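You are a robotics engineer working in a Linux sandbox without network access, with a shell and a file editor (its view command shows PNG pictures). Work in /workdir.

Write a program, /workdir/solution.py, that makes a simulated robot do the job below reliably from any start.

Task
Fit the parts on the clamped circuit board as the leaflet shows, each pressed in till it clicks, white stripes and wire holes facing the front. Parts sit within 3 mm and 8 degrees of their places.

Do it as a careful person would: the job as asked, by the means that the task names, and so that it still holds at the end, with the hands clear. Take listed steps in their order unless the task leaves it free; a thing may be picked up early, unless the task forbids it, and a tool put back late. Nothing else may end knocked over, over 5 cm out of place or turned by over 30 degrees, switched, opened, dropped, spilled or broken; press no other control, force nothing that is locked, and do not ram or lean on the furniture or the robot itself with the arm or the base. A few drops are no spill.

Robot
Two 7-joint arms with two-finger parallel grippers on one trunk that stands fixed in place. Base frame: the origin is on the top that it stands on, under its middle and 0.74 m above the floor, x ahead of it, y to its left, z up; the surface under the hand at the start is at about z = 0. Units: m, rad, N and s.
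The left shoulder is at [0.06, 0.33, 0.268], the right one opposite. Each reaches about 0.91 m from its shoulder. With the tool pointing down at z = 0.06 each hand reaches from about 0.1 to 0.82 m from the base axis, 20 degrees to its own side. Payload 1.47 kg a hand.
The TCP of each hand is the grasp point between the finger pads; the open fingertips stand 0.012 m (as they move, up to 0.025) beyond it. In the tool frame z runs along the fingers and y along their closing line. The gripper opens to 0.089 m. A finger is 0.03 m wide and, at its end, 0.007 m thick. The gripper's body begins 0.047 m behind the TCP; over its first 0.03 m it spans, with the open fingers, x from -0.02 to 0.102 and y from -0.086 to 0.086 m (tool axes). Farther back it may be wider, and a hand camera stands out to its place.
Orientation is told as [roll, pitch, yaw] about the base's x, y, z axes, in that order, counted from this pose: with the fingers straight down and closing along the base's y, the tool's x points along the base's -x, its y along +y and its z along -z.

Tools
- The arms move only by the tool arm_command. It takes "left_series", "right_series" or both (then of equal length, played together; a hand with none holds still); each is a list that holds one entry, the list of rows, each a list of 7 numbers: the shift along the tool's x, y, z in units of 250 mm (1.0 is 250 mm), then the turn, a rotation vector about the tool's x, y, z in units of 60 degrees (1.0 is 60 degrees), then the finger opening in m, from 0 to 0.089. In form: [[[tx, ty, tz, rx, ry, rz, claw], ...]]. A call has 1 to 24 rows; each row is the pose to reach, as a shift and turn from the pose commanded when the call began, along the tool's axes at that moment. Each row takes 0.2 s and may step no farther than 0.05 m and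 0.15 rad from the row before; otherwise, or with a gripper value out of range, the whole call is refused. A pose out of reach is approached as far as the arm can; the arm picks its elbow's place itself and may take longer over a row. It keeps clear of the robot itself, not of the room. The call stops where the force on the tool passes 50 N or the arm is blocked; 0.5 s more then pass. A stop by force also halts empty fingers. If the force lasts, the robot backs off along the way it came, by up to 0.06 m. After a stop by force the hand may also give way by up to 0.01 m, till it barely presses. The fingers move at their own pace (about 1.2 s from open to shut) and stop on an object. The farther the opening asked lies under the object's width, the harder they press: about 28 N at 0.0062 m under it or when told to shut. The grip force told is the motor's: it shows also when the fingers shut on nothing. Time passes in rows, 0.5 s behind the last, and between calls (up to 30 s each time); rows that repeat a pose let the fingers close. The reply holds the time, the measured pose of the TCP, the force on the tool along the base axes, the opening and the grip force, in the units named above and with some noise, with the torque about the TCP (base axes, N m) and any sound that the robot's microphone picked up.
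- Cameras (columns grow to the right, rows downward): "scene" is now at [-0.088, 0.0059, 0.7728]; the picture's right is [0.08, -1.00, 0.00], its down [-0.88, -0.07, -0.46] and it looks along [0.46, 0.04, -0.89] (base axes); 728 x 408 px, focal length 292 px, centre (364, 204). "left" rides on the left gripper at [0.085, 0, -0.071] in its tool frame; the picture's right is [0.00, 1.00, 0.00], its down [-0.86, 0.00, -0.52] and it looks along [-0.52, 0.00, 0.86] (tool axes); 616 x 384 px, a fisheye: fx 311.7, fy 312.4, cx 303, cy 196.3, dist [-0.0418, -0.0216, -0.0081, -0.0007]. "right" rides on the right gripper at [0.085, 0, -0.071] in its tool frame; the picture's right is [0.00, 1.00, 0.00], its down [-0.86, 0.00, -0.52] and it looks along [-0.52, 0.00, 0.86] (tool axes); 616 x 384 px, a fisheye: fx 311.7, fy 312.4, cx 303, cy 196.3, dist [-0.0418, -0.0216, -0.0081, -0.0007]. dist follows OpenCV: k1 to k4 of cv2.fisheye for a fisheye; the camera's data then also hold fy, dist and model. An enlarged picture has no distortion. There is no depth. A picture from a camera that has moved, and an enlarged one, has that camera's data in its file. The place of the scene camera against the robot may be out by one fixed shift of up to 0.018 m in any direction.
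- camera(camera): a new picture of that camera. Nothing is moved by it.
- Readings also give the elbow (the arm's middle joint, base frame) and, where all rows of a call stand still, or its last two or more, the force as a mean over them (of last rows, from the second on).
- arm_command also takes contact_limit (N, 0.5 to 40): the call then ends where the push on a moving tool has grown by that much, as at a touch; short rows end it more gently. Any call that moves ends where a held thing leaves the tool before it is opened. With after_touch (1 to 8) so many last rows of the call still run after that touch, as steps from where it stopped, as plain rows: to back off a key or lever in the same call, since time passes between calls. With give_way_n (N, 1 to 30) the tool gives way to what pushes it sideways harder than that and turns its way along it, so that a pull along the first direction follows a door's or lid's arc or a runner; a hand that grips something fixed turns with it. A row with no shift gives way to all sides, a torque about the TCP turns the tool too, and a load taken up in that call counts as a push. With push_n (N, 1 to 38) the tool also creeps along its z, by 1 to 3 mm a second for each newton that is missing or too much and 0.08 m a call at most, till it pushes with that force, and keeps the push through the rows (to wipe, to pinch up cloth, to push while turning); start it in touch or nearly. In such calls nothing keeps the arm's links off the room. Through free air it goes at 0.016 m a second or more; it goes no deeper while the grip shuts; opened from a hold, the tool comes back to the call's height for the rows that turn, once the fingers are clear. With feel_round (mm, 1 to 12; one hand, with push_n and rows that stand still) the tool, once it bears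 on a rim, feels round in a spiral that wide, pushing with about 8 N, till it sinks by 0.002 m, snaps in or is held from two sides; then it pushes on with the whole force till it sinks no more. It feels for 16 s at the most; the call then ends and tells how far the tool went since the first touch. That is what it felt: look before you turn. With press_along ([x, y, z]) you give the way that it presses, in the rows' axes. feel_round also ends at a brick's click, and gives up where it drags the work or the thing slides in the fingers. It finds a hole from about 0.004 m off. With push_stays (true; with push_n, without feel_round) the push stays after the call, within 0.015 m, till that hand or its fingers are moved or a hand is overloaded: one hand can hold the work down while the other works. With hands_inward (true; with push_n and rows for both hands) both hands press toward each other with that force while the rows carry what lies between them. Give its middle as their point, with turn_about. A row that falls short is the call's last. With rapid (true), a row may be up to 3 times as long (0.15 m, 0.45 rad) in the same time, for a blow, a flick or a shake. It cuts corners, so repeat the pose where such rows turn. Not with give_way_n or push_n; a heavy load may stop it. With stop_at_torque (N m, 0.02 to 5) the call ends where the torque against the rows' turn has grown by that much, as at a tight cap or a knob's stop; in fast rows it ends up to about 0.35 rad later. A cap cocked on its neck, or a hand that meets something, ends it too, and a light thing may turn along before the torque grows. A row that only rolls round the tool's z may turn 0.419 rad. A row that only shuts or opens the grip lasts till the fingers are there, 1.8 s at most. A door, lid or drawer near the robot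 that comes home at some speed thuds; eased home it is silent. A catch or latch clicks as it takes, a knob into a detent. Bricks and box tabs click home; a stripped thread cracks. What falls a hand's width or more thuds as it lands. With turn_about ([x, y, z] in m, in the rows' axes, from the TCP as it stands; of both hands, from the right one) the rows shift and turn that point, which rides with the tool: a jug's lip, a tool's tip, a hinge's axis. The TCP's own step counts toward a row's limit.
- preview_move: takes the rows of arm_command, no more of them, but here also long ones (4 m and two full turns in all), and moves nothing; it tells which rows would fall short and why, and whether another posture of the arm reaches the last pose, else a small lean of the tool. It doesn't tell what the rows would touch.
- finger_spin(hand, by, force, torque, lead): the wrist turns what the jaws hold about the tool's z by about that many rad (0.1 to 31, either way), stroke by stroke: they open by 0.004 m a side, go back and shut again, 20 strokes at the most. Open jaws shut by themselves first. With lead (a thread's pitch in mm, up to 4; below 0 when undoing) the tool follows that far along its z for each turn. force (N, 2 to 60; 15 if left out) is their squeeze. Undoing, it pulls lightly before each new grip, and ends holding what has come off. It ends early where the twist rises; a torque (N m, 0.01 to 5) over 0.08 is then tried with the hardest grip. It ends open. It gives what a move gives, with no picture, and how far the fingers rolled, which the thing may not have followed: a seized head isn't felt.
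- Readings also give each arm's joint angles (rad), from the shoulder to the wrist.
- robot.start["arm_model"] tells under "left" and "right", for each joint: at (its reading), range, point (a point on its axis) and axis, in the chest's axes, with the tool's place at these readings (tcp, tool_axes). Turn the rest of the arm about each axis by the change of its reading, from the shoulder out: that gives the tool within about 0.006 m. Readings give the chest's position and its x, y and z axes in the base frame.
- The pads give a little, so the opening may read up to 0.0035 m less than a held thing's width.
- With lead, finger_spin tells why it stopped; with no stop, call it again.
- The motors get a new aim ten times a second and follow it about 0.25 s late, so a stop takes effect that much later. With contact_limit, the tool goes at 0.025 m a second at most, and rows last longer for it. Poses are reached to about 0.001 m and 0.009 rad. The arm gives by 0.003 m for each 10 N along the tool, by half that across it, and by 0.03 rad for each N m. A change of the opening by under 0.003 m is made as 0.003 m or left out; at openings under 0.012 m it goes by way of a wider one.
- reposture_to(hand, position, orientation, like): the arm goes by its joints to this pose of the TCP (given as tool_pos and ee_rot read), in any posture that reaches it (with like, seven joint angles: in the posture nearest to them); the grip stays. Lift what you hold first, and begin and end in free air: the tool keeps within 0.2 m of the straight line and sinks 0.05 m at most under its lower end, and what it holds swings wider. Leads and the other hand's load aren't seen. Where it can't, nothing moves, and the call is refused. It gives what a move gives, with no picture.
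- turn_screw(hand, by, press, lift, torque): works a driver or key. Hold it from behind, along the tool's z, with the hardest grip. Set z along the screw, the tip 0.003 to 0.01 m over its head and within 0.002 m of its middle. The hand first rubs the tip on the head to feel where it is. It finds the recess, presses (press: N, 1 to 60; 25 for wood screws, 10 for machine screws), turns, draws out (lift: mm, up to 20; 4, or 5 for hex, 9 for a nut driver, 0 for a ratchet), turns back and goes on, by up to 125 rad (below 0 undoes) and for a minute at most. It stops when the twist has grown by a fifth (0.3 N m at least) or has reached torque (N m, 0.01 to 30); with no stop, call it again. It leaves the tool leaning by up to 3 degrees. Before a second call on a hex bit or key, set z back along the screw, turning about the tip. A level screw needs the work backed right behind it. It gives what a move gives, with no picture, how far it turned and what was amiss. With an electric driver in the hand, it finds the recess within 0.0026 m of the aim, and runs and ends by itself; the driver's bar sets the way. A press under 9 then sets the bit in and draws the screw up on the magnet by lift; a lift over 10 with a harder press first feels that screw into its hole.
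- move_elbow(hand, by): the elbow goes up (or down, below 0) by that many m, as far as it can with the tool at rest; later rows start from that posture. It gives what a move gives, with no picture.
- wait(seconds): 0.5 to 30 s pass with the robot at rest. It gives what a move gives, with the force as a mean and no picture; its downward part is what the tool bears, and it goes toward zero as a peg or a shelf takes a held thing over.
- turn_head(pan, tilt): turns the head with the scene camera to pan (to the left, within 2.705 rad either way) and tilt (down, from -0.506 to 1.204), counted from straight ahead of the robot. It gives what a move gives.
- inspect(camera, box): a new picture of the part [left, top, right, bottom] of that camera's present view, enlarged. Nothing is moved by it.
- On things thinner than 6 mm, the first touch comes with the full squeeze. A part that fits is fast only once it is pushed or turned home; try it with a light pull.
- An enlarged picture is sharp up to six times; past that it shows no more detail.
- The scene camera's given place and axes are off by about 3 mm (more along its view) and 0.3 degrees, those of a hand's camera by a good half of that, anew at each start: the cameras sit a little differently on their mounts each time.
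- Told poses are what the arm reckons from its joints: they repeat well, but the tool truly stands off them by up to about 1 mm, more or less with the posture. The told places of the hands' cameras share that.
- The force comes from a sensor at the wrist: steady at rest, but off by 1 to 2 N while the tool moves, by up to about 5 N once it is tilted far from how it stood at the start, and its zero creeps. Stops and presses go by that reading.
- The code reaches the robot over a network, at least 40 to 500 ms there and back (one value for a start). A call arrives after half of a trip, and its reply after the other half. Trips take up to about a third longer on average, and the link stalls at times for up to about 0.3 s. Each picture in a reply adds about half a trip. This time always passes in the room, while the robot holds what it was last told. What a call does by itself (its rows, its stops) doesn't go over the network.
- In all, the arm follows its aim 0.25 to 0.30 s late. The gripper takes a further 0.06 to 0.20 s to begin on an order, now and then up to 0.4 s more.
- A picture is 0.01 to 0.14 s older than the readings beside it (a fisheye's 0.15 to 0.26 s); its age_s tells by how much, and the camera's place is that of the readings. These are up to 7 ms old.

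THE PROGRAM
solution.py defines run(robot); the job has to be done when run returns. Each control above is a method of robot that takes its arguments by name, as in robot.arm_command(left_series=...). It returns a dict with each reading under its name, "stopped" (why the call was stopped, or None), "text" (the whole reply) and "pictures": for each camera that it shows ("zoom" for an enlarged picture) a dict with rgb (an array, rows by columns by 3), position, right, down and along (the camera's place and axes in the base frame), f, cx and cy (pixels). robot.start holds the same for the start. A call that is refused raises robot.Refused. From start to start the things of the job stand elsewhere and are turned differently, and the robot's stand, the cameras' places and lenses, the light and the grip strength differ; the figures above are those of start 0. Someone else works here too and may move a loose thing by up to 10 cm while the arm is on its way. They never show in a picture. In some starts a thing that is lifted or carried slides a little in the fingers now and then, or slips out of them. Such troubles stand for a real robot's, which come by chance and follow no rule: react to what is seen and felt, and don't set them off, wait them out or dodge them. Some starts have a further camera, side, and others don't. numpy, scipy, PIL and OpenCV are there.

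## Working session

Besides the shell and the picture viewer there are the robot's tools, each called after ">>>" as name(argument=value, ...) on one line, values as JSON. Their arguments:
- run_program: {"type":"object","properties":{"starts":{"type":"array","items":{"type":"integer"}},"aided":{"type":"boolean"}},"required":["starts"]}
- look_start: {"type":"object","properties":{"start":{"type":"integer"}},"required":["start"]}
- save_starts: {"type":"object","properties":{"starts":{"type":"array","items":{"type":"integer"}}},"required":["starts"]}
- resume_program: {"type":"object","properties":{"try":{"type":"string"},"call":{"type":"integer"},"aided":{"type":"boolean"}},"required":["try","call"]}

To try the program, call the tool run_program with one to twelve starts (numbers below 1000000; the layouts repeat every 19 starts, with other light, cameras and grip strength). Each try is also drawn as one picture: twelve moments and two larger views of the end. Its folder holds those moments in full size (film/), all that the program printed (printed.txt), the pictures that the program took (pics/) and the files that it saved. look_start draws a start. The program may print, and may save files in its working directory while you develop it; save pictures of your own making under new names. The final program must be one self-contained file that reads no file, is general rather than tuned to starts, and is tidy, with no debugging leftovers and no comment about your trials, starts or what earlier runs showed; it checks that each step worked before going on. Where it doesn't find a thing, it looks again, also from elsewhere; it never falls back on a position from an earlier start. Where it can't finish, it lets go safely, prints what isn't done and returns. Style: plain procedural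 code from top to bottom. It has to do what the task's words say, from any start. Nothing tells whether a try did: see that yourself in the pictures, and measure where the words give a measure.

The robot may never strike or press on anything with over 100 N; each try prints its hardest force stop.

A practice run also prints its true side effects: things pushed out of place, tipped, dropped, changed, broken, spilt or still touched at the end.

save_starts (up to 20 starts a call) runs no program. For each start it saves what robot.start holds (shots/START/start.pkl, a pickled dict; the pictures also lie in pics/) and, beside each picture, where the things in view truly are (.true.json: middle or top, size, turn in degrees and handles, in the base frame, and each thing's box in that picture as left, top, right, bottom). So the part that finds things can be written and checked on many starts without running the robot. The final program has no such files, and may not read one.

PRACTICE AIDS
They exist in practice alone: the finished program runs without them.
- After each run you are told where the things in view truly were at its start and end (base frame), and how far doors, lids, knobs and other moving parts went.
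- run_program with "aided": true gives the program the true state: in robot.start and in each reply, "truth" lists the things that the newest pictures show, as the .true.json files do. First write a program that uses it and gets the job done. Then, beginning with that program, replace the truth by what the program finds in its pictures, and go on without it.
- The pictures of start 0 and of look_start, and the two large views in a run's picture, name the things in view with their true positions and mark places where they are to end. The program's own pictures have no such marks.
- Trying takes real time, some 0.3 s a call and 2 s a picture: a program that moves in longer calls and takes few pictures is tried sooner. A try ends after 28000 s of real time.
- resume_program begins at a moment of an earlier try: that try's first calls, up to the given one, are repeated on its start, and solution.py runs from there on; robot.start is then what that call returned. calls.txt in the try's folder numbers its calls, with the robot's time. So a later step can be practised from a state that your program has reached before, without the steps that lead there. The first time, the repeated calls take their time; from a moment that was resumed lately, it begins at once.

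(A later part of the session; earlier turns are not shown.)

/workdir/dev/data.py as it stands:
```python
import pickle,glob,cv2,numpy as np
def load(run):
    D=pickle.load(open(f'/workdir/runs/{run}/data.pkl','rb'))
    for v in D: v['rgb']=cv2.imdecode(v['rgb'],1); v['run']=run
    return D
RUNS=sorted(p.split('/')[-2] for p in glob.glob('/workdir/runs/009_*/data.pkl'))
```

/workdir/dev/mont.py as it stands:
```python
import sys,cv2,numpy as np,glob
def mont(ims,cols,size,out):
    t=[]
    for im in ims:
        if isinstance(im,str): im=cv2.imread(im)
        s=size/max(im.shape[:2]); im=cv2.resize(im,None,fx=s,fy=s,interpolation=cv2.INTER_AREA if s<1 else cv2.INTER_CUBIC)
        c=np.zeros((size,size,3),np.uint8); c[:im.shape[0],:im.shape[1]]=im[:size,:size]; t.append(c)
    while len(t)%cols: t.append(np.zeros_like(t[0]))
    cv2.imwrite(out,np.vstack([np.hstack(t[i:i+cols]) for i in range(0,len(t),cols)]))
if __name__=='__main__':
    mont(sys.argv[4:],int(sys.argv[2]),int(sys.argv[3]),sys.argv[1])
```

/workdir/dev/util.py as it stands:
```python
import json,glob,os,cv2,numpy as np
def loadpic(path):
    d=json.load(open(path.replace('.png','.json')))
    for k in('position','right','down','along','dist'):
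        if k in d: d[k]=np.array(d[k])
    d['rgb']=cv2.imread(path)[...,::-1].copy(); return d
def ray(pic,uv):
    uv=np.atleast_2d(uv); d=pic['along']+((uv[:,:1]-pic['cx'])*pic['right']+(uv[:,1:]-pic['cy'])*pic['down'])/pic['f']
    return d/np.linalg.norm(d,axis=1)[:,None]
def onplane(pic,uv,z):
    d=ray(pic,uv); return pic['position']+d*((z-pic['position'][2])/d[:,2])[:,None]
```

```bash
cd /workdir; cat src/d_arms.py src/e_move.py
```

```text
# ---------------------------------------------------------------- arm model

OPEN = 0.089
CAMERA_AT = np.array([0.085, 0.0, -0.071])
CAMERA_AXES = axes_from(np.array([0.0, 1.0, 0.0]), [-0.519, 0.0, 0.855])
PARK = np.array([-1.45, -0.45, 0.0, 2.5, 0.0, 1.1, -1.0])
SEEDS = np.array([[swing, 0.0, 0.0, 2.2, 0.0, 1.0, roll] for swing in (-0.4, 1.0) for roll in (-2.4, 0.0, 2.4)]
                 + [[0.5 - lean, -0.5, lean, 2.4, 0.5 * lean, 1.2, roll] for lean in (-1, 1) for roll in (-2.6, 2.6)])


def finger_reach(width):
    """How far the fingertips stand beyond the TCP; they swing on 55 mm links."""
    return np.sqrt(0.055 ** 2 - (width / 2 - 0.009) ** 2) - 0.030


def read_arm(start, hand):
    model = start["arm_model"][hand]
    chest = np.array(start["chest position"]), np.array(start["chest axes"]).T
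    axes = unit(np.array(model["axis"]) @ chest[1].T)
    cross = np.cross(np.eye(3), axes[:, None])
    tool_axes = Rotation.from_matrix(np.array(model["tool_axes"]).T).as_matrix()
    return {"at": np.array(model["at"]), "range": np.array(model["range"]).T, "points": place(chest, model["point"]),
            "axes": axes, "cross": cross, "tool": compose(chest, (np.array(model["tcp"]), tool_axes))}


def forward(arm, joints):
    """Tool positions, tool axes, joint points and joint axes for rows of joint angles."""
    change = np.atleast_2d(joints) - arm["at"]
    rotation, shift = np.eye(3)[None], np.zeros((len(change), 3))
    points, axes = np.zeros((2, len(change), 7, 3))
    for j, cross in enumerate(arm["cross"]):
        points[:, j] = rotation @ arm["points"][j] + shift
        axes[:, j] = rotation @ arm["axes"][j]
        angle = change[:, j, None, None]
        rotation = rotation @ (np.eye(3) + np.sin(angle) * cross + (1 - np.cos(angle)) * (cross @ cross))
        shift = points[:, j] - rotation @ arm["points"][j]
    return rotation @ arm["tool"][0] + shift, rotation @ arm["tool"][1], points, axes


def inverse(arm, pose, joints, easing=35):
    """Joint angles for a pose from each row of seeds, and which of them reach it."""
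    joints = np.array(np.atleast_2d(joints), float)
    low, high = arm["range"]
    for step in range(easing + 12):
        position, rotation, points, axes = forward(arm, joints)
        error = np.hstack([pose[0] - position, 0.3 * turn_between(rotation, pose[1])])
        motion = np.concatenate([np.cross(axes, position[:, None] - points), 0.3 * axes], 2)
        jacobian = motion.transpose(0, 2, 1)
        ease = np.zeros_like(joints)
        if step < easing:
            ease = np.maximum(0, low + 0.5 - joints) - np.maximum(0, joints - high + 0.5)
            ease -= joints * [0, 0, 0.15, 0, 0.03, 0, 0]
        rest = error[..., None] - jacobian @ ease[..., None]
        change = ease + (motion @ np.linalg.solve(jacobian @ motion + 1e-4 * np.eye(6), rest))[..., 0]
        change *= np.minimum(1, 0.4 / (np.abs(change).max(1, keepdims=True) + 1e-9))
        joints = np.clip(joints + change, low, high)
    return joints, np.linalg.norm(error, axis=1) < 0.5 * MM


def joint_room(arm, joints):
    return np.minimum(joints - arm["range"][0], arm["range"][1] - joints).min(-1)


def hand_balls(width, holding, tips):
    """Rows of (x, y, z, radius) in the tool frame that cover the hand; with tips, also its fingertips and their load."""
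    tip, half = finger_reach(width), width / 2
    balls = [(0.091, 0, -0.081, 0.022), (0.062, 0, -0.104, 0.014), (-0.038, 0, -0.098, 0.022),
             (0, 0, -0.13, 0.047), (0, 0, -0.175, 0.047), (0, 0, -0.22, 0.052), (0, 0, -0.265, 0.05)]
    for side in (1, -1):
        balls += [(0, side * 0.022, -0.067, 0.028), (0, side * 0.018, -0.1, 0.036),
                  (0, side * (half + 0.012), tip - 0.048, 0.015), (0, side * (0.8 * half + 0.034), tip - 0.075, 0.016)]
        if tips:
            balls += [(x, side * (half + 0.005), tip - z, 0.009) for x in (-0.009, 0.009) for z in (0.007, 0.025)]
    if tips and holding:
        balls.append((0, 0, 0.026, 0.024))
    return np.array(balls)


def body_balls(cell, hand, joints, tips=True):
    """Middles and radii of the balls that cover an arm and its hand."""
    position, rotation, points, _ = forward(cell["arm"][hand], joints)
    balls = hand_balls(cell["width"][hand], cell["holds"][hand], tips)
    shoulder, elbow, wrist = points[:, 1], points[:, 3], points[:, 5]
    links = [shoulder + (points[:, 2] - shoulder) * k for k in (0, 0.35, 0.7)]
    links += [elbow + (wrist - elbow) * k for k in (0, 0.3, 0.55, 0.8, 1)]
    middles = np.concatenate([np.stack(links, 1), position[:, None] + balls[:, :3] @ rotation.transpose(0, 2, 1)], 1)
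    return middles, np.concatenate([[0.11, 0.085, 0.07, 0.1, 0.075, 0.06, 0.07, 0.075], balls[:, 3]])


def trunk_balls(cell):
    """Rows of (x, y, z, radius) that cover the two arm columns and the camera mast."""
    balls = [(-0.02 - 0.06 * z, 0, z, 0.05) for z in np.arange(0, 0.85, 0.05)] + [(-0.015, 0, 0, 0.075)]
    for hand in HANDS:
        x, y, _ = cell["arm"][hand]["points"][0]
        balls += [(x, y, z, 0.058) for z in np.arange(0.03, 0.25, 0.04)] + [(x, y, -0.005, 0.068)]
    return np.array(balls)


def clearance(cell, hand, joints, boxes, other_joints=None, tips=True):
    """Least gap of an arm to the table, the boxes and the rest of the robot, for each posture."""
    middles, radii = body_balls(cell, hand, joints, tips)
    middles, radii = middles[:, 3:], radii[3:]
    gap = (np.minimum(box_distance(middles, boxes), middles[..., 2]) - radii).min(1)
    others, other_radii = body_balls(cell, OTHER[hand], joints_of(cell, OTHER[hand]) if other_joints is None else other_joints)
    trunk = trunk_balls(cell)
    needed = radii[:, None] + np.concatenate([other_radii, trunk[:, 3]])
    needed[:, :3] += 0.025 + cell["shyness"]
    needed[:, -len(trunk):] += cell["shyness"]
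    needed[:5, -len(trunk):] -= np.where(trunk[:, 1] == 0, 0.01, 0.08)
    apart = np.linalg.norm(middles[:, :, None] - np.vstack([others[0], trunk[:, :3]]), axis=-1) - needed
    return np.minimum(gap, apart.min((1, 2)))


def joints_of(cell, hand):
    return np.array(cell["reading"][hand + "_joint angles"])


def tool_pose(cell, hand):
    reading = cell["reading"]
    rotation = Rotation.from_euler("xyz", reading[hand + "_ee_rot"]).as_matrix() @ TOOL_DOWN
    return np.array(reading[hand + "_tool_pos"]), rotation


def find_posture(cell, hand, poses, other_joints=PARK):
    """The best free posture for the first pose from which the arm can go on to the others.

    In the later poses the fingertips may be close to things. Returns (cost, joint angles), or None.
    """
    arm = cell["arm"][hand]
    now = joints_of(cell, hand)
    joints, good = inverse(arm, poses[0], np.vstack([SEEDS, now]))
    joints = joints[good]
    if not len(joints):
        return None
    room, following = joint_room(arm, joints), joints
    boxes = obstacles(cell)
    good = clearance(cell, hand, joints, boxes, other_joints) > 0.004
    for pose in poses[1:]:
        following, reached = inverse(arm, pose, following, easing=0)
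        room = np.minimum(room, joint_room(arm, following))
        good &= reached & (clearance(cell, hand, following, boxes, other_joints, tips=False) > -0.002)
    stretch = np.maximum(0, 1.0 - following[:, 3])
    cost = (6 * np.maximum(0, 0.3 - room) + 0.4 * np.abs(joints[:, 2]) + 0.2 * np.abs(joints[:, 4]) + stretch
            + np.maximum(0, 0.2 - joints[:, 5]) + 0.06 * np.abs(joints - now).max(1))
    for failed in cell["failed"][hand]:
        cost += 5 * (np.abs(joints - failed).max(1) < 0.3)
    cost[~good | (room < 0.06) | (stretch > 0.4) | (joints[:, 1] < -1.3) | (joints[:, 3] > 2.8)] = np.inf
    best = np.argmin(cost)
    return (cost[best], joints[best]) if np.isfinite(cost[best]) else None


# ---------------------------------------------------------------- moving and looking

def note(cell, reply):
    cell["reading"] = reply
    cell["width"] = {hand: reply[hand + "_width"] for hand in HANDS}
    return reply


def rest(cell):
    return note(cell, cell["robot"].wait(seconds=0.5))


def wrench(cell, hand):
    """The force and the moment on a tool, as two rows."""
    return np.array([cell["reading"][hand + "_contact_force"], cell["reading"][hand + "_moment"]])


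def obstacles(cell, but=None):
    """Boxes for all that is known to stand on the table."""
    return cell["tall"] + cell["low"] + [thing["box"] for thing in cell["loose"] + cell["fitted"] if thing is not but]


def command(cell, hand, rows, **options):
    """Play rows of a shift (m) and a turn (rad) along the tool's axes, the fingers staying as last asked."""
    rows = [(np.divide(row, [0.25] * 3 + [np.pi / 3] * 3)).tolist() + [cell["asked"][hand]] for row in rows]
    return note(cell, cell["robot"].arm_command(**{hand + "_series": [rows]}, **options))


def row_between(tool, pose):
    """The shift and the turn, along a tool's axes, that take it to a pose."""
    return np.concatenate([(pose[0] - tool[0]) @ tool[1], turn_between(tool[1], pose[1]) @ tool[1]])


def slide(cell, hand, pose, step=0.04, **options):
    """Take the tool along a straight line to a pose."""
    row = row_between(tool_pose(cell, hand), pose)
    count = int(np.clip(np.ceil(max(np.linalg.norm(row[:3]) / step, np.linalg.norm(row[3:]) / 0.14)), 1, 24))
    return command(cell, hand, np.outer(np.arange(1, count + 1) / count, row), **options)


def backed_off(tool, distance):
    return shifted(tool, -distance * tool[1][:, 2])


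def withdraw(cell, hand, distance):
    """Back the tool off along its own axis."""
    slide(cell, hand, backed_off(tool_pose(cell, hand), distance), step=0.015)


def lift(cell, hand, distance):
    slide(cell, hand, shifted(tool_pose(cell, hand), distance * UP), step=0.012)


def avoid(cell, hand, joints):
    """Shun a posture that the robot would not take, and keep a little farther from its body than before."""
    cell["failed"][hand].append(joints)
    cell["shyness"] = min(cell["shyness"] + 0.005, 0.015)


def close_in(cell, hand, pose, distance):
    """Feel the way along the tool's axis over the last distance to a pose; False if the hand can't get there."""
    start = joints_of(cell, hand)
    slide(cell, hand, backed_off(pose, distance))
    stopped = slide(cell, hand, pose, step=0.005, contact_limit=5)["stopped"]
    short = np.linalg.norm(tool_pose(cell, hand)[0] - pose[0])
    debug("close in", stopped, ((tool_pose(cell, hand)[0] - pose[0]) @ pose[1] / MM).round(1))
    if short > 0.003:
        if not stopped:
            avoid(cell, hand, start)
        slide(cell, hand, backed_off(pose, distance), step=0.015)
    elif stopped:
        withdraw(cell, hand, 1.5 * MM)
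    elif short > MM:
        slide(cell, hand, pose)
    return short <= 0.003


def set_fingers(cell, hand, opening):
    """Drive the fingers to an opening and return the width at which they come to rest."""
    if cell["asked"][hand] != opening:
        cell["asked"][hand] = float(opening)
        command(cell, hand, np.zeros((1, 6)))
    return cell["width"][hand]


def is_free_way(cell, hand, stops, boxes):
    """Whether the joints can go straight from posture to posture; only near its ends may the way be as tight as they are."""
    legs = [np.linspace(first, last, 6 + int(14 * np.abs(last - first).max())) for first, last in zip(stops, stops[1:])]
    lines = [forward(cell["arm"][hand], leg)[0] for leg in legs]
    for line in lines:
        way = unit(line[-1] - line[0])
        astray = np.linalg.norm(line - line[0] - np.outer((line - line[0]) @ way, way), axis=1).max()
        if astray > 0.17 or line[:, 2].min() < min(line[0, 2], line[-1, 2]) - 0.04:
            return False
    gaps = clearance(cell, hand, np.vstack(legs), boxes)
    gone = np.concatenate([[0], np.cumsum(np.linalg.norm(np.diff(np.vstack(lines), axis=0), axis=1))])
    return (gaps > np.minimum(0.015, np.minimum(gaps[0] + 0.1 * gone, gaps[-1] + 0.1 * (gone[-1] - gone)) - 0.003)).all()


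def detours(arm, hand, now, goal):
    """Rows of postures to go by: first ones that raise the tool and draw it in, then ones spread round the way."""
    ends = forward(arm, np.vstack([now, goal]))[0]
    ways = itertools.product(((0.05, 0), (0.1, 0), (0.05, 0.07), (0.16, 0.05), (0.1, 0.14), (0.1, -0.06)),
                             ((0.5,), (0.25, 0.75), (0, 1), (0, 0.5, 1)))
    for (rise, inward), shares in sorted(ways, key=lambda way: np.abs(way[0]).sum() + 0.04 * len(way[1])):
        joints = now + np.outer(shares, goal - now)
        position, rotation, _, _ = forward(arm, joints)
        position[:, 2] = np.maximum(position[:, 2], np.interp(shares, (0, 1), ends[:, 2])) + rise
        position += inward * unit([0.25, 0.3 * SIDE[hand], 0] - position * [1, 1, 0])
        joints, reached = inverse(arm, (position, rotation), joints, easing=0)
        if reached.all():
            yield joints
    random = np.random.default_rng(0)
    for shares in [(0.5,), (0.2, 0.7), (0, 0.5, 1)] * 100:
        joints = now + np.outer(shares, goal - now) + random.normal(0, 0.25, 7)
        if joints[:, 3].max() < 2.75:
            yield joints


def plan_path(cell, hand, goal):
    """Postures that lead from the present one to the goal through free air, or None."""
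    arm, now, boxes = cell["arm"][hand], joints_of(cell, hand), obstacles(cell) + grown(cell["tall"], 0.015)
    if is_free_way(cell, hand, [now, goal], boxes):
        return [goal]
    for between in detours(arm, hand, now, goal):
        if (joint_room(arm, between).min() > 0.02 and clearance(cell, hand, between, boxes).min() > 0.005
                and is_free_way(cell, hand, [now, *between, goal], boxes)):
            return [*between, goal]
    return None


def swing(cell, hand, joints, pose=None, splits=2):
    """One move by the joints; a move that the robot refuses is tried in halves."""
    if pose is None:
        position, rotation, _, _ = forward(cell["arm"][hand], joints)
        pose = position[0], rotation[0]
    angles = Rotation.from_matrix(pose[1] @ TOOL_DOWN).as_euler("xyz")
    try:
        reply = cell["robot"].reposture_to(hand=hand, position=pose[0].tolist(), orientation=angles.tolist(),
                                           like=joints.tolist())
    except cell["robot"].Refused:
        debug("refused", hand, joints_of(cell, hand), joints)
        halfway = (joints_of(cell, hand) + joints) / 2
        return splits > 0 and swing(cell, hand, halfway, None, splits - 1) and swing(cell, hand, joints, pose, splits - 1)
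    note(cell, reply)
    if reply["stopped"]:
        cell["stale"] = True
    debug("swing", hand, pose[0], joints, reply["time_s"], reply["stopped"])
    return np.linalg.norm(tool_pose(cell, hand)[0] - pose[0]) < 0.01


def travel(cell, hand, joints, pose=None):
    """Bring an arm to a posture through free air; a posture that it fails to reach is avoided from then on."""
    path = plan_path(cell, hand, joints)
    if path and all(swing(cell, hand, stop) for stop in path[:-1]) and swing(cell, hand, joints, pose):
        return True
    debug("no way" if path else "no path", hand, joints_of(cell, hand), joints)
    avoid(cell, hand, joints)
    return False


def is_parked(cell, hand):
    return np.abs(joints_of(cell, hand) - PARK)[[1, 3]].max() < 0.3 and joints_of(cell, hand)[0] < -1.0


def park(cell, hand):
    """Swing an arm out to its own side, clear of the work and of the scene camera's view."""
    return is_parked(cell, hand) or travel(cell, hand, PARK)


def go_to(cell, hand, poses):
    """Travel to the first pose, in a posture from which the others can be reached; an idle other arm is parked."""
    found = find_posture(cell, hand, poses)
    if found is None:
        return False
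    if not cell["holds"][OTHER[hand]]:
        park(cell, OTHER[hand])
    return travel(cell, hand, found[1], poses[0])


def aim_pose(point, heading, lean, distance):
    """Tool pose with its x axis toward a heading, leaning so far, whose camera looks at a point."""
    rotation = turn(UP * heading) @ turn([0, -lean, 0]) @ np.diag([1.0, -1.0, -1.0])
    return point - rotation @ (CAMERA_AT + distance * CAMERA_AXES[:, 2]), rotation


def as_view(picture, at, mat):
    """A picture with its camera's pose and the mat's tone in it."""
    axes = Rotation.from_matrix(np.stack([picture["right"], picture["down"], picture["along"]], 1)).as_matrix()
    return {"rgb": picture["rgb"], "at": np.array(at), "axes": axes, "f": picture["f"],
            "centre": np.array([picture["cx"], picture["cy"]]), "mat": mat_tone(picture["rgb"], mat)}


def enlarged(cell, camera, middle, half):
    """An enlarged picture of a square round a pixel, kept within the camera's view."""
    size = np.array(cell["lens"][camera]["rgb"].shape[1::-1])
    half = np.clip(half, 52, size[1] / 2 - 1)
    middle = np.clip(middle, half, size - half)
    area = np.concatenate([middle - half, middle + half]).round().astype(int).tolist()
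    return cell["robot"].inspect(camera=camera, box=area)["pictures"]["zoom"]


def look(cell, hand, point, radius):
    """An enlarged picture from a hand's camera of what lies within a radius of a point."""
    rest(cell)
    lens = cell["lens"][hand]
    tool = tool_pose(cell, hand)
    ray = (place(invert(tool), point) - CAMERA_AT) @ CAMERA_AXES
    off_axis = np.arctan2(np.hypot(ray[0], ray[1]), ray[2])
    middle = np.array([lens["cx"], lens["cy"]]) + lens["f"] * off_axis * unit(ray[:2])
    picture = enlarged(cell, hand, middle, lens["f"] * np.arctan(radius / np.linalg.norm(ray)))
    view = as_view(picture, place(tool, cell["mount"][hand]), cell["mat"][hand])
    return dict(view, camera=hand, tool=tool, width=cell["width"][hand])
```

```bash
cd /workdir; cat src/f_survey.py; sed -n 1,154p src/b_models.py
```

```text
# ---------------------------------------------------------------- surveying the table

TABLE = box((np.zeros(3), np.eye(3)), (-2000, -2000, -100), (2000, 2000, 0))
FIXTURE = [((-149, -70, 0), (149, 70, 9)), ((-115, -59, 0), (115, 59, 24)), ((-130, -49, 0), (130, 49, 24)),
           ((-130, -26, 0), (-111, 26, 28)), ((111, -26, 0), (130, 26, 28))]
BLOCK = (-100, -75, 0), (100, 75, 12)
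CARTON = (-75, -110, 0), (75, 110, 120)
BIN = (-85, -60, 0), (85, 60, 75)
LEAFLET_LEAN = turn([0, 0.47, 0])
MAP_PITCH = 2.0
MAP_POSE = np.array([0.37, 0.0, 0.012]), np.eye(3)
MAP_HALF = np.array([380, 760])
LOOKOUTS = [(0.2, 0.55, 0.0), (0.45, 0.42, 0.0), (0.3, 0.1, np.pi)]


def standing(x, y, yaw=0.0):
    return np.array([x, y, 0.0]), turn(UP * yaw)


def fit_outline(maps, corners, guesses):
    """The pose on the table at which a convex shape covers the most weight in (view, weights) pairs."""
    def gain(spot):
        total = 0.0
        for view, weights in maps:
            mask = np.zeros(weights.shape, np.uint8)
            pixels = np.clip(project(view, place(standing(*spot), corners)), -1e4, 1e4)
            cv2.fillConvexPoly(mask, cv2.convexHull(np.round(16 * pixels).astype(np.int32)), 1, shift=4)
            total += weights[mask > 0].sum()
        return total

    best, spot = max((gain(guess), guess) for guess in guesses)
    for step in (0.016, 0.008, 0.004, 0.002, 0.001):
        moves = step * np.vstack([np.diag([1, 1, 6]), -np.diag([1, 1, 6])])
        while (trial := max((gain(spot + move), tuple(spot + move)) for move in moves))[0] > best:
            best, spot = trial
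    return standing(*spot), best


def grid_of(xs, ys, step=0.04):
    return list(itertools.product(np.arange(*xs, step), np.arange(*ys, step), [0.0]))


def find_furniture(view):
    """The board's rough pose, and boxes for the leaflet, the carton and the bin, from the scene camera."""
    seen = colours(view)
    (middle, _), _ = fit_outline([(view, seen["green"] - 0.3)], corners_of((-58, -115, 24), (58, 115, 24)),
                                 grid_of((0.15, 0.55), (-0.4, 0.4)))
    behind = middle[0] + 0.1, middle[0] + 0.45
    nearness = np.linspace(0, 1, len(seen["mat"]))[:, None]
    white = seen["plain"] * ramp(seen["light"], 0.1, 0.4)
    leaflet, _ = fit_outline([(view, (white - 1.5 * seen["mat"]) * nearness)],
                             corners_of((0, -210, 0), (0, 210, 297)) @ LEAFLET_LEAN.T, grid_of(behind, (-0.4, 0.4)))
    boxes = [box((leaflet[0], leaflet[1] @ LEAFLET_LEAN), (-12, -216, -15), (130, 216, 302))]
    for colour, (low, high) in (("brown", CARTON), ("red", BIN)):
        pose, gain = fit_outline([(view, seen[colour] - 0.15 - 0.5 * seen["mat"])], corners_of(low, high),
                                 grid_of(behind, (-0.8, 0.8)))
        if gain > 100:
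            boxes.append(box(pose, np.subtract(low, 6), np.add(high, 6)))
    return (middle + UP * BOARD_TOP, turn(-UP * np.pi / 2)), boxes


def fixture_boxes(board):
    return [box(shifted(board, -UP * board[0][2]), low, high) for low, high in FIXTURE]


def fitted_boxes(cell):
    return [part["box"] for part in cell["fitted"]]


def floor_under(cell, point):
    """Height of the table, the fixture or the block under a point."""
    column = point * (1, 1, 0) + np.outer(np.arange(25) * MM, UP)
    return column[box_distance(column, [TABLE] + cell["low"]) < 0.5 * MM, 2].max()


def find_blocks(views, board):
    """Boxes for the two pink kitting blocks, one on each side of the board."""
    maps = [(view, view["colours"]["pink"] - view["colours"]["mat"]) for view in views]
    boxes = []
    for side in (1, -1):
        x, y = board[0][0], board[0][1] + 0.3 * side
        near = [(view, weights) for view, weights in maps if in_picture(view, project(view, [x, y, 0]), -100)]
        pose, gain = fit_outline(near, corners_of(*BLOCK), grid_of((x - 0.1, x + 0.11), (y - 0.1, y + 0.11), 0.05))
        if gain > 1000:
            boxes.append(box(pose, *BLOCK))
    return boxes


def robot_balls(cell):
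    """Rows of (x, y, z, radius) that cover the whole robot as it stands."""
    arms = [body_balls(cell, hand, joints_of(cell, hand)) for hand in HANDS]
    return np.vstack([np.column_stack([middles[0], radii]) for middles, radii in arms] + [trunk_balls(cell)])


def map_points():
    x, y = np.meshgrid(*(np.arange(-half, half + 1, MAP_PITCH) for half in MAP_HALF))
    return place(MAP_POSE, np.stack([x, y, 0 * x], -1) * MM)


def table_map(cell, view):
    """Layers over the map of the table: how well this view shows each place, and what it shows there."""
    points = map_points()
    pixels = project(view, points)
    ahead, below = (points - view["at"]) @ view["axes"][:, 2], (points - view["at"]) @ view["axes"][:, 1]
    clear = in_picture(view, pixels) & (ahead > 0) & (below < 0.5 * ahead)
    rays = unit(points[clear] - view["at"])
    leaflet, *containers = cell["tall"]
    free = ~meets_boxes(view["at"], points[clear], [leaflet] + grown(containers, 0.012) + grown(fitted_boxes(cell), 0.004))
    free &= ~meets_balls(view["at"], points[clear], view["robot"])
    fixture = np.zeros_like(clear)
    fixture[clear] = meets_boxes(view["at"], points[clear], grown(fixture_boxes(cell["board"]), 0.003))
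    weight = np.zeros(clear.shape, np.float32)
    weight[clear] = free * rays[:, 2] ** 16
    seen = {name: sample(layer.astype(np.float32), pixels) for name, layer in view["colours"].items()}
    vivid = np.maximum(seen["orange"] + seen["yellow"], seen["blue"])
    odd = np.where(fixture, vivid, np.maximum(1 - seen["mat"] - seen["rosy"], vivid))
    layers = [1 + 0 * odd, odd, seen["mat"], seen["orange"], seen["yellow"], seen["blue"], seen["light"]]
    return np.array(layers) * weight


def fixture_changes(cell, view):
    """Over the map of the table: where the scene camera shows something on the fixture that was not there at first."""
    points = map_points() + 0.018 * UP
    first, pixels = cell["bare fixture"], project(view, points)
    near = box_distance(points * (1, 1, 0), fixture_boxes(cell["board"])[:1]) < 0.015
    near[near] = ~meets_boxes(view["at"], points[near], grown(fitted_boxes(cell), 0.005))
    change = sample(shades(view, 1.5), pixels) - sample(shades(first, 1.5), project(first, points))
    return near * ramp(np.linalg.norm(change - np.median(change[near], 0), axis=2), 0.15, 0.35)


def find_spots(cell, views, changes):
    """The places where something lies on the table, each with a box round it and its looks."""
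    weight, *layers = sum(table_map(cell, view) for view in views)
    odd, mat, *looks = np.array(layers) / (weight + 1e-4)
    table = np.zeros(odd.shape, np.uint8)
    patches = cv2.morphologyEx((mat > 0.6).astype(np.uint8), cv2.MORPH_OPEN, np.ones((15, 15), np.uint8))
    cv2.fillConvexPoly(table, cv2.convexHull(cv2.findNonZero(patches)), 1)
    for hand in HANDS:
        table[np.linalg.norm((map_points() - cell["arm"][hand]["points"][0])[..., :2], axis=2) < 0.078] = 0
    odd = np.maximum(odd * cv2.erode(table, np.ones((7, 7), np.uint8)), changes)
    solid = cv2.morphologyEx((odd > 0.55).astype(np.uint8), cv2.MORPH_OPEN, np.ones((3, 3), np.uint8))
    heat = cv2.GaussianBlur(odd * solid, (0, 0), 3.5)
    rows, columns = np.nonzero(solid)
    cells = np.column_stack([columns, rows]) * MAP_PITCH - MAP_HALF
    heat, spots = heat[rows, columns], []
    while len(heat) and heat.max() > 0.15:
        away = np.linalg.norm(cells - cells[heat.argmax()], axis=1)
        own = (away < 24) & (heat > 0)
        middle, sides, angle = cv2.minAreaRect(cells[own].astype(np.float32))
        pose = standing(*(MAP_POSE[0][:2] + np.array(middle) * MM), np.radians(angle))
        half, floor = np.array(sides) / 2 + 1, floor_under(cell, pose[0])
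        spots.append({"point": pose[0] + UP * (floor + 0.012), "kind": None, "strength": heat.max(), "tried": set(),
                      "box": box(pose, (*-half, 0), (*half, floor / MM + min(36, min(sides) + 10))),
                      "looks": [np.sqrt(own.sum()) * MAP_PITCH] + [layer[rows[own], columns[own]].mean() for layer in looks]})
        heat[away < 27] = 0
    debug("map", odd, weight, spots)
    return spots


def look_round(cell):
    """Pictures of the whole table from both hands; each round takes them from other places."""
    turns = cell["rounds"]
    cell["rounds"] += 1
    aside = 0.05 * min(turns, 1) * np.array([np.cos(2.4 * turns), np.sin(2.4 * turns), 0])
    views = []
    for hand in HANDS:
        set_fingers(cell, hand, OPEN)
        for x, y, heading in LOOKOUTS:
            point = np.array([x, y * SIDE[hand], 0]) + aside
            if any(go_to(cell, hand, [aim_pose(point, heading + change, 0.35, 0.42)]) for change in (0, 0.6, -0.6, 1.2, -1.2)):
                views.append(dict(look(cell, hand, point, 0.4), robot=robot_balls(cell)))
    return views


def view_scene(cell):
    """With both arms parked: the scene camera's picture, and an enlarged one of the fixture. Renews the furniture."""
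    for hand in HANDS:
        park(cell, hand)
    rest(cell)
    picture = cell["robot"].camera(camera="scene")["pictures"]["scene"]
    whole = as_view(picture, picture["position"] + cell["scene error"], None)
    board, cell["tall"] = find_furniture(whole)
    return board, as_view(enlarged(cell, "scene", project(whole, board[0]), 0.21 * whole["f"]), whole["at"], None)


def survey(cell, views, changes):
    """Renew the places of the blocks and of the loose things; a thing that has stayed in its place stays known."""
    for view in views:
        view["colours"] = colours(view)
    cell["blocks"] = find_blocks(views, cell["board"])
    cell["low"] = fixture_boxes(cell["board"]) + cell["blocks"]
    earlier, cell["loose"] = cell["loose"], []
    for spot in find_spots(cell, views, changes):
        same = [thing for thing in earlier if np.linalg.norm((thing["point"] - spot["point"])[:2]) < 0.014]
        if not same:
            cell["loose"].append(dict(spot, fresh=bool(earlier)))
        elif same[0]["kind"] is None:
            cell["loose"].append(dict(spot, tried=same[0]["tried"]))
        elif not any(thing is same[0] for thing in cell["loose"]):
            cell["loose"].append(same[0])


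def survey_again(cell):
    fixture = view_scene(cell)[1]
    survey(cell, look_round(cell), fixture_changes(cell, fixture))
    cell["stale"] = False


def measure_board(cell):
    """The board's pose from its solder rings, or None."""
    for heading, hand in itertools.product((np.pi, 2.2, -2.2), HANDS[::-1]):
        if go_to(cell, hand, [aim_pose(cell["board"][0], heading, 0.2, 0.24)]):
            view, board = look(cell, hand, cell["board"][0], 0.13), cell["board"]
            for reach, yaws in ((40, np.radians(np.arange(-6, 6.1, 0.5))), (3, (0,))):
                board, count = fit_board(view, board, *find_rings(view, board, HOLES, reach, yaws), (0, 0, 0.3, 0))
            debug("board", board[0], count)
            if count >= 12:
                return board
    return None


def learn_cell(cell):
    """Find the furniture, the board and the loose things, and calibrate the cameras; False without a board."""
    note(cell, cell["robot"].turn_head(pan=0.0, tilt=1.1))
    cell["board"], fixture = view_scene(cell)
    views = look_round(cell)
    for hand in HANDS:
        own = [view for view in views if view["camera"] == hand]
        if own:
            cell["mat"][hand], cell["mount"][hand] = np.median([view["mat"] for view in own], 0), find_mount(own)
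        for view in own:
            view.update(at=place(view["tool"], cell["mount"][hand]), mat=mat_tone(view["rgb"], cell["mat"][hand]))
    board = measure_board(cell)
    if board is None:
        return False
    error = (board[0] - cell["board"][0]) * (1, 1, 0)
    cell["tall"] = [(middle + error, axes, half) for middle, axes, half in cell["tall"]]
    cell["board"], cell["scene error"], cell["bare fixture"] = board, error, dict(fixture, at=fixture["at"] + error)
    survey(cell, views, 0)
    debug("cell", {h: ((m - CAMERA_AT) / MM).round(1) for h, m in cell["mount"].items()}, error / MM, [(m - a[:, 0] * (h[0] - .012)) for m, a, h in cell["tall"][:1]])
    return True


# ---------------------------------------------------------------- shapes of the parts
# A part's frame (mm): the origin is the middle of its underside, z is up and its front faces -y.

def block(paint, low, high, bevel=0.0):
    """A convex solid (paint, corner points): a box with bevelled edges."""
    middle, half = (np.array(high) + low) / 2, (np.array(high) - low) / 2
    return paint, np.array([middle + sign * (half - bevel + bevel * axis)
                            for sign in itertools.product((-1, 1), repeat=3) for axis in np.eye(3)])


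def barrel(paint, profile, x=0.0, y=0.0, angles=np.arange(0, 360, 11.25)):
    """A convex solid of revolution about z, from its (radius, height) profile."""
    angles = np.radians(angles)
    return paint, np.array([(x + r * np.sin(a), y - r * np.cos(a), z) for r, z in profile for a in angles])


def lettering(top, inked, blank):
    """Strips (from x, to x) of a part's top that are printed on, and strips that are not."""
    return [block(paint, (a, -2, top - 1), (b, 2, top + 0.15))
            for paint, strips in (("ink", inked), ("blank", blank)) for a, b in strips]


def terminal(paint, length, screws):
    solids = [block(paint, (-length / 2, -7, 0), (length / 2, 7, 17), 0.8)]
    for x in screws:
        solids += [barrel("any", ((2.8, 16), (2.8, 17.3)), x, angles=np.arange(0, 360, 30)),
                   block("hole", (x - 2.6, -7.3, 3), (x + 2.6, -6, 10))]
    return solids


def can(paint, radius, height):
    return [barrel(paint, ((radius - 0.8, 0), (radius, 0.8), (radius, height - 0.8), (radius - 0.8, height))),
            barrel("any", ((radius - 2, height - 1), (radius - 2, height + 0.3))),
            barrel("white", ((radius + 0.1, 1), (radius + 0.1, height - 0.7), (radius - 0.7, height + 0.1),
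                             (radius - 2.2, height + 0.1)), angles=np.linspace(-33, 33, 7))]


def choke():
    ring = [barrel("coil", ((12, -6.3), (12.5, -5.8), (12.5, 5.8), (12, 6.3))),
            barrel("any", ((5.6, -6.5), (5.6, 6.5)), angles=np.arange(0, 360, 30))]
    return ([block("black", (-14, -10, 0), (14, 10, 4), 0.7)]
            + [(paint, points[:, [0, 2, 1]] + (0, 0, 15.8)) for paint, points in ring])


def cooler():
    return ([block("metal", (-17, -3, 0), (17, 0, 30), 0.4), block("black", (-8.5, -8, 2), (8.5, -2, 20))]
            + [block("metal", (x - 0.7, -1, 0), (x + 0.7, 8, 30)) for x in np.linspace(-16.4, 16.4, 7)])


def transformer():
    return [block("black", (-19, -16, 0), (19, 16, 2.6), 0.8), block("black", (-19, -7, 2), (19, 7, 28), 1),
            block("yellow", (-13, -15, 6), (13, 15, 24), 1.5), block("white", (-15, -5, 27), (15, 5, 28.2)),
            *lettering(28.2, [(3.5, 6)], [(-6, -3.5)])]


def dimmer():
    return [block("white", (-11, -7.5, 0), (11, 7.5, 18), 0.55), *lettering(18, [(-1.3, 0.1), (6.7, 8)], [(-6, -4)])]


def film():
    return [block("yellow", (-13, -6, 0), (13, 6, 20), 0.6), *lettering(20, [(0.4, 1.6)], [(-2.7, -0.9)])]


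SHAPES = {
    "mains terminal": (terminal("orange", 26, (-8, 0, 8)), ((-8, 0), (8, 0))),
    "output terminal": (terminal("grey", 18, (-4, 4)), ((-4, 0), (4, 0))),
    "dimming module": (dimmer(), ((-7, -3), (7, -3), (0, 3.5))),
    "film capacitor": (film(), ((-9, 0), (9, 0))),
    "output capacitor": (can("blue", 8, 25), ((-3.75, 0), (3.75, 0))),
    "ring choke": (choke(), ((-9, -5), (9, -5), (-9, 5), (9, 5))),
    "transistor cooler": (cooler(), ((-12, 3), (12, 3), (0, -4))),
    "transformer": (transformer(), ((-12, -11), (12, -11), (-6, 11), (6, 11))),
    "bulk capacitor": (can("black", 11, 35), ((-5, 0), (5, 0))),
}
# How far up from its underside (mm) the fingers reach that hold a part by its foot.
FOOT = {"mains terminal": 6.5, "output terminal": 6.5, "dimming module": 7, "film capacitor": 8, "output capacitor": 10,
        "ring choke": 7, "transistor cooler": 12, "transformer": 11, "bulk capacitor": 15}
PLACES = [("mains terminal", -92, -34), ("output terminal", 96, -34), ("dimming module", -46, -30),
          ("film capacitor", -92, 28), ("output capacitor", 96, 40), ("output capacitor", 96, 4),
          ("ring choke", -46, 28), ("transistor cooler", 47, -34), ("transformer", 47, 26),
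          ("bulk capacitor", -2, 30), ("bulk capacitor", -2, -28)]
HOLES = np.array([(x + dx, y + dy, 0) for kind, x, y in PLACES for dx, dy in SHAPES[kind][1]]) * MM
BOARD_TOP = 0.024
PIN_LENGTH = 6.0
PAINTS = ["orange", "yellow", "blue", "coil", "black", "grey", "white", "metal", "pin", "hole", "ink", "blank", "any"]
EDGE_WEIGHTS = {"pin": 1.8, "metal": 0.4, "coil": 0.5, "hole": 1.5, "ink": 0.0, "blank": 0.0}


def sample_solid(paint, points):
    """Samples along the edges and over the faces of a convex solid, and its bounding planes."""
    hull = ConvexHull(points * MM)
    normals, edges, faces = hull.equations[:, :3], [], []
    random = np.random.default_rng(0)
    for face, (corners, neighbours) in enumerate(zip(hull.points[hull.simplices], hull.neighbors)):
        for k, other in enumerate(neighbours):
            if other > face and normals[face] @ normals[other] < 0.9999:
                a, b = np.delete(corners, k, 0)
                length = np.linalg.norm(b - a) / MM
                count = max(1, round(length))
                edges += [(*(a + (b - a) * (i + 0.5) / count), *unit(b - a), *normals[face], *normals[other],
                           length / count * EDGE_WEIGHTS.get(paint, 1)) for i in range(count)]
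        area = np.linalg.norm(np.cross(corners[1] - corners[0], corners[2] - corners[0])) / 2 / MM ** 2
        patch = 0.4 if np.ptp(points, axis=0).max() < 8 else 4.0
        faces += [(*(share @ corners), *normals[face], patch, PAINTS.index(paint))
                  for share in random.dirichlet((1, 1, 1), int(area / patch + random.random()))]
    return np.array(edges), np.array(faces).reshape(-1, 8), np.unique(hull.equations.round(7), axis=0)


def build_model(solids, pins=()):
    spikes = [barrel("pin", ((0.7, 0), (0.7, 1.5 - PIN_LENGTH), (0.2, -PIN_LENGTH)), x, y, np.arange(0, 360, 36))
              for x, y in pins]
    edges, faces, planes = zip(*(sample_solid(*solid) for solid in solids + spikes))
    corners = np.vstack([points for _, points in solids + spikes]) * MM
    return {"edges": np.vstack(edges), "faces": np.vstack(faces), "planes": np.vstack(planes[:len(solids)]),
            "firsts": np.cumsum([0] + [len(group) for group in planes[:len(solids) - 1]]),
            "corners": corners[ConvexHull(corners).vertices], "middle": (corners.min(0) + corners.max(0)) / 2,
            "low": corners.min(0), "high": corners.max(0), "top": corners[:, 2].max(), "round": len(solids[0][1]) > 24}


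def is_hidden(model, points, eye):
    """Which of the points have one of the model's solids between them and the eye."""
    normals, offsets = model["planes"][:, :3], model["planes"][:, 3] + 0.08 * MM
    outside = points @ normals.T + offsets
    rate = eye @ normals.T + offsets - outside
    crossing = -outside / np.where(rate == 0, 1e-12, rate)
    enters = np.maximum.reduceat(np.where(rate < 0, crossing, 0), model["firsts"], 1)
    leaves = np.minimum.reduceat(np.where(rate >= 0, crossing, 1), model["firsts"], 1)
    return (np.maximum(enters, 0) < leaves).any(1)


def visible_edges(model, eye):
    """Points, directions and lengths (mm; creases count less) of the edge samples seen from an eye."""
    edges = model["edges"]
    rays = unit(eye - edges[:, :3])
    first, second = (edges[:, 6:9] * rays).sum(1), (edges[:, 9:12] * rays).sum(1)
    bend = (edges[:, 6:9] * edges[:, 9:12]).sum(1)
    outline = first * second < 0
    crease = (first > 0) & (second > 0) & (bend < 0.75)
    weight = edges[:, 12] * np.linalg.norm(np.cross(edges[:, 3:6], rays), axis=1)
    weight *= outline + crease * np.where(bend < 0.3, 0.6, 0.25)
    edges, weight = edges[weight > 0.02], weight[weight > 0.02]
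    seen = ~is_hidden(model, edges[:, :3], eye)
    return edges[seen, :3], edges[seen, 3:6], weight[seen]


def visible_faces(model, eye):
    """Points, paints and apparent areas (mm2) of the face samples seen from an eye."""
    faces = model["faces"]
    facing = (faces[:, 3:6] * unit(eye - faces[:, :3])).sum(1)
    faces, facing = faces[facing > 0.15], facing[facing > 0.15]
    seen = ~is_hidden(model, faces[:, :3], eye)
    return faces[seen, :3], faces[seen, 7].astype(int), (faces[:, 6] * facing)[seen]
```

```bash
cd /workdir; ./lg 033_start45 | head -90
```

```text
30 board [ 0.38 -0.05 0.024] 26
30 map d001 
30 cell {'left': ([-1.3, 1.7, 4.2]), 'right': ([-1.1, -0.4, 1.1])} [-6.967 2.944 -0. ] [([ 0.63 , -0.019, 0.128])]
30 ===== 0 mains terminal t 46.0 wall 61
39 examine d002 mains terminal [0.514 0.052 0.012] -> mains terminal 93 [0.516 0.052 0.007] tilt 90
39 plan mains terminal {'merit': (2.393), 'tips': ([0.502, 0.045, 0.002]), 'width': (0.026), 'opening': (0.040), 'role': 'foot', 'hand': 'left', 'stuck': False}
43 last look d003 left 94.0 [ 0.6 -0.1 0. ] [ 0. -0. -0.1]
45 close in None [ 0.3 -0.3 -0.1]
46 grip left mains terminal 0.026 0.026 27.5
47 load [[-0.2 0.1 0.1 ]
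 [-0.02 -0.05 -0.01]]
49 swing left [0.342 0.061 0.147] [ 0.504 0.109 -0.022 2.196 0.529 1.272 -0.161] 79.4 stopped (left hand): the held thing left the tool; the commanded pose is now the measured one
49 no way left [ 0.646 0.323 -0.052 2.044 -0.04 0.803 -1.827] [0.436 0.239 0.001 2.484 1.173 1.352 1.598]
49 LOST left mains terminal [0.484 0.051 0.09 ]
77 map d004 
83 examine d005 mains terminal [0.485 0.037 0.012] -> mains terminal 147 [0.48 0.041 0.007] tilt 90
83 plan mains terminal None
89 examine d006 mains terminal [0.48 0.041 0.007] -> mains terminal 142 [0.48 0.041 0.008] tilt 90
89 plan mains terminal None
95 examine d007 mains terminal [0.48 0.041 0.008] -> mains terminal 109 [0.48 0.041 0.008] tilt 88
95 plan mains terminal None
101 examine d008 mains terminal [0.48 0.041 0.008] -> mains terminal 149 [0.48 0.041 0.007] tilt 90
101 plan mains terminal None
107 examine d009 mains terminal [0.48 0.041 0.007] -> mains terminal 147 [0.48 0.041 0.007] tilt 90
107 plan mains terminal None
113 examine d010 mains terminal [0.48 0.041 0.007] -> mains terminal 139 [0.48 0.041 0.007] tilt 89
113 plan mains terminal None
119 examine d011 mains terminal [0.48 0.041 0.007] -> mains terminal 146 [0.48 0.041 0.007] tilt 90
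119 plan mains terminal None
125 examine d012 mains terminal [0.48 0.041 0.007] -> mains terminal 146 [0.48 0.041 0.007] tilt 90
125 plan mains terminal None
131 examine d013 mains terminal [0.48 0.041 0.007] -> mains terminal 145 [0.48 0.041 0.007] tilt 90
131 plan mains terminal None
```

```bash
cd /workdir; ls runs/033_start45 | head -50; cat dev/lib.py; cat dev/dbg.py | head -120
```

```text
calls.txt
cell0.pkl
d001_map.jpg
d002_examine.jpg
d002_examine.pkl
d003_lastlook.jpg
d003_lastlook.pkl
d004_map.jpg
d005_examine.jpg
d005_examine.pkl
d006_examine.jpg
d006_examine.pkl
d007_examine.jpg
d007_examine.pkl
d008_examine.jpg
d008_examine.pkl
d009_examine.jpg
d009_examine.pkl
d010_examine.jpg
d010_examine.pkl
d011_examine.jpg
d011_examine.pkl
d012_examine.jpg
d012_examine.pkl
d013_examine.jpg
d013_examine.pkl
film
film.png
log.txt
pics
printed.txt
solution.py
trace.txt
import sys,time,pickle,glob
sys.path.insert(0,'/workdir/dev')
for _f in sorted(glob.glob('/workdir/src/[a-y]*.py')): exec(compile(open(_f).read(),_f,'exec'))
from data import *
from mont import mont
np.set_printoptions(precision=3,suppress=True,linewidth=200)
def debug(*a,**k): pass
def kind_of(t): return t['name'].replace('power ','')
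def overlay(v,model,pose,crop=None,zoom=1,text=None,col=(0,255,0)):
    im=np.clip((v['rgb'][...,::-1]/255.)**0.8*255,0,255).astype(np.uint8)
    im=cv2.resize(im,None,fx=zoom,fy=zoom,interpolation=cv2.INTER_CUBIC)
    p,d,w=visible_edges(model,place(invert(pose),v['at']))
    for q in project(v,place(pose,p)): cv2.circle(im,tuple((((q+.5)*zoom-.5)*16).astype(int).tolist()),16,col,-1,cv2.LINE_AA,4)
    if crop:
        c=project(v,place(pose,model['middle']))*zoom; h=int(crop*MM*v['f']/np.linalg.norm(pose[0]-v['at'])*zoom)
        im=cv2.getRectSubPix(im,(2*h,2*h),(float(round(c[0])),float(round(c[1]))))
    if text: cv2.putText(im,text,(4,int(im.shape[0]*.09)),0,im.shape[0]/400,(0,255,255),max(1,im.shape[0]//200))
    return im
def groups(runs=None):
    G={}
    for r in runs or RUNS:
        for v in load(r):
            if v['tag']=='part': G.setdefault((r,v['truth']['name'],tuple(v['truth']['centre'])),[]).append(v)
    return list(G.values())
from util import loadpic
def picview(path):
    p=loadpic(path); v=as_view({'mount':{'x':np.zeros(3)}},'x',p); v['path']=path; return v
def dload(run,n):
    f=glob.glob(f'/workdir/runs/{run}/d{n:03d}_*.pkl')[0]; d=pickle.load(open(f,'rb'))
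    for v in d['views']: v['rgb']=cv2.imdecode(v['rgb'],1)
    return d
def C(run,n):
    cell = pickle.load(open(f'/workdir/runs/{run}/cell{n}.pkl', 'rb')); cell["failed"] = {hand: [] for hand in HANDS}; cell['shyness']=0; cell.setdefault('blocks',cell['low'][5:]); return cell


import os, time
np.set_printoptions(precision=3, suppress=True, linewidth=250)
_N = [0]
def _ov(v, model, pose, text, start=None):
    im = np.clip((v['rgb'][..., ::-1] / 255.) ** 0.8 * 255, 0, 255).astype(np.uint8)
    for ps, col in ((start, (0, 0, 255)), (pose, (0, 255, 0))):
        if ps is None: continue
        p, d, w = visible_edges(model, place(invert(ps), v['at']))
        for q in project(v, place(ps, p))[::2]: cv2.circle(im, tuple((q * 16).astype(int).tolist()), 14, col, -1, cv2.LINE_AA, 4)
    cv2.putText(im, text, (4, 30), 0, 0.9, (0, 255, 255), 2)
    return im
def _save(tag, ims, views, **k):
    _N[0] += 1
    cv2.imwrite(f'd{_N[0]:03d}_{tag}.jpg', np.hstack(ims))
    import pickle
    pickle.dump(dict(k, views=[{a: (cv2.imencode('.png', b)[1] if a == 'rgb' else b) for a, b in v.items() if isinstance(a, str) and a not in ('paints', 'colours')} for v in views]), open(f'd{_N[0]:03d}_{tag}.pkl', 'wb'))
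    return f'd{_N[0]:03d}'
def debug(tag, *a):
    if tag == 'swing' and not a[-1]: return
    if tag == 'map':
        odd, wt, spots = a; _N[0] += 1
        im = (np.dstack([odd, odd, np.maximum(odd, (wt < 1e-3) * .4)]).clip(0, 1) * 255).astype(np.uint8)
        cv2.imwrite(f'd{_N[0]:03d}_map.jpg', np.ascontiguousarray(im.transpose(1, 0, 2)[::-1, ::-1]))
        a = [f'd{_N[0]:03d}'] + [f"\n    {s['point'][:2]} {s['strength']:.2f} {np.array(s['looks']).round(2)}" for s in spots]
    elif tag == '=====':
        import pickle
        index, cell = a
        pickle.dump({k: v for k, v in cell.items() if k != 'robot'}, open(f'cell{index}.pkl', 'wb'))
        a = [index, PLACES[index][0], 't', cell['reading']['time_s'], 'wall', round(time.time() - cell['robot'].t0)]
        if index >= STOP_AT: raise _Abort('stop at part')
    elif tag == 'examine':
        wanted, middle, (score, pose, kind), views = a
        n = _save('examine', [_ov(v, MODELS[kind or wanted], pose, f'{kind} {score:.0f}') for v in views], views, wanted=wanted, point=middle, kind=kind, pose=pose) if views else 'NOVIEW'
        a = [n, wanted, middle, '->', kind, round(max(score, -99))] + ([place(pose, MODELS[kind]['middle']), 'tilt', round(np.degrees(np.arccos(pose[1][2, 2])))] if kind else [])
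    elif tag in ('last look', 'in hand', 'standing'):
        model, start, pose, score, v = a; kind = [k for k in MODELS if MODELS[k] is model][0]
        n = _save(tag.replace(' ', ''), [_ov(v, model, pose, f'{tag} {np.round(score)}', start)], [v], kind=kind, start=start, pose=pose)
        R = v['tool'][1] if tag == 'in hand' else np.eye(3)
        a = [n, v['camera'], np.round(score), ((place(pose, model['middle']) - place(start, model['middle'])) @ R / MM).round(1), np.degrees(turn_between(start[1], pose[1]) @ R).round(1)]
    with open('log.txt', 'a') as f: print(_CALL[0], tag, *a, file=f)
```

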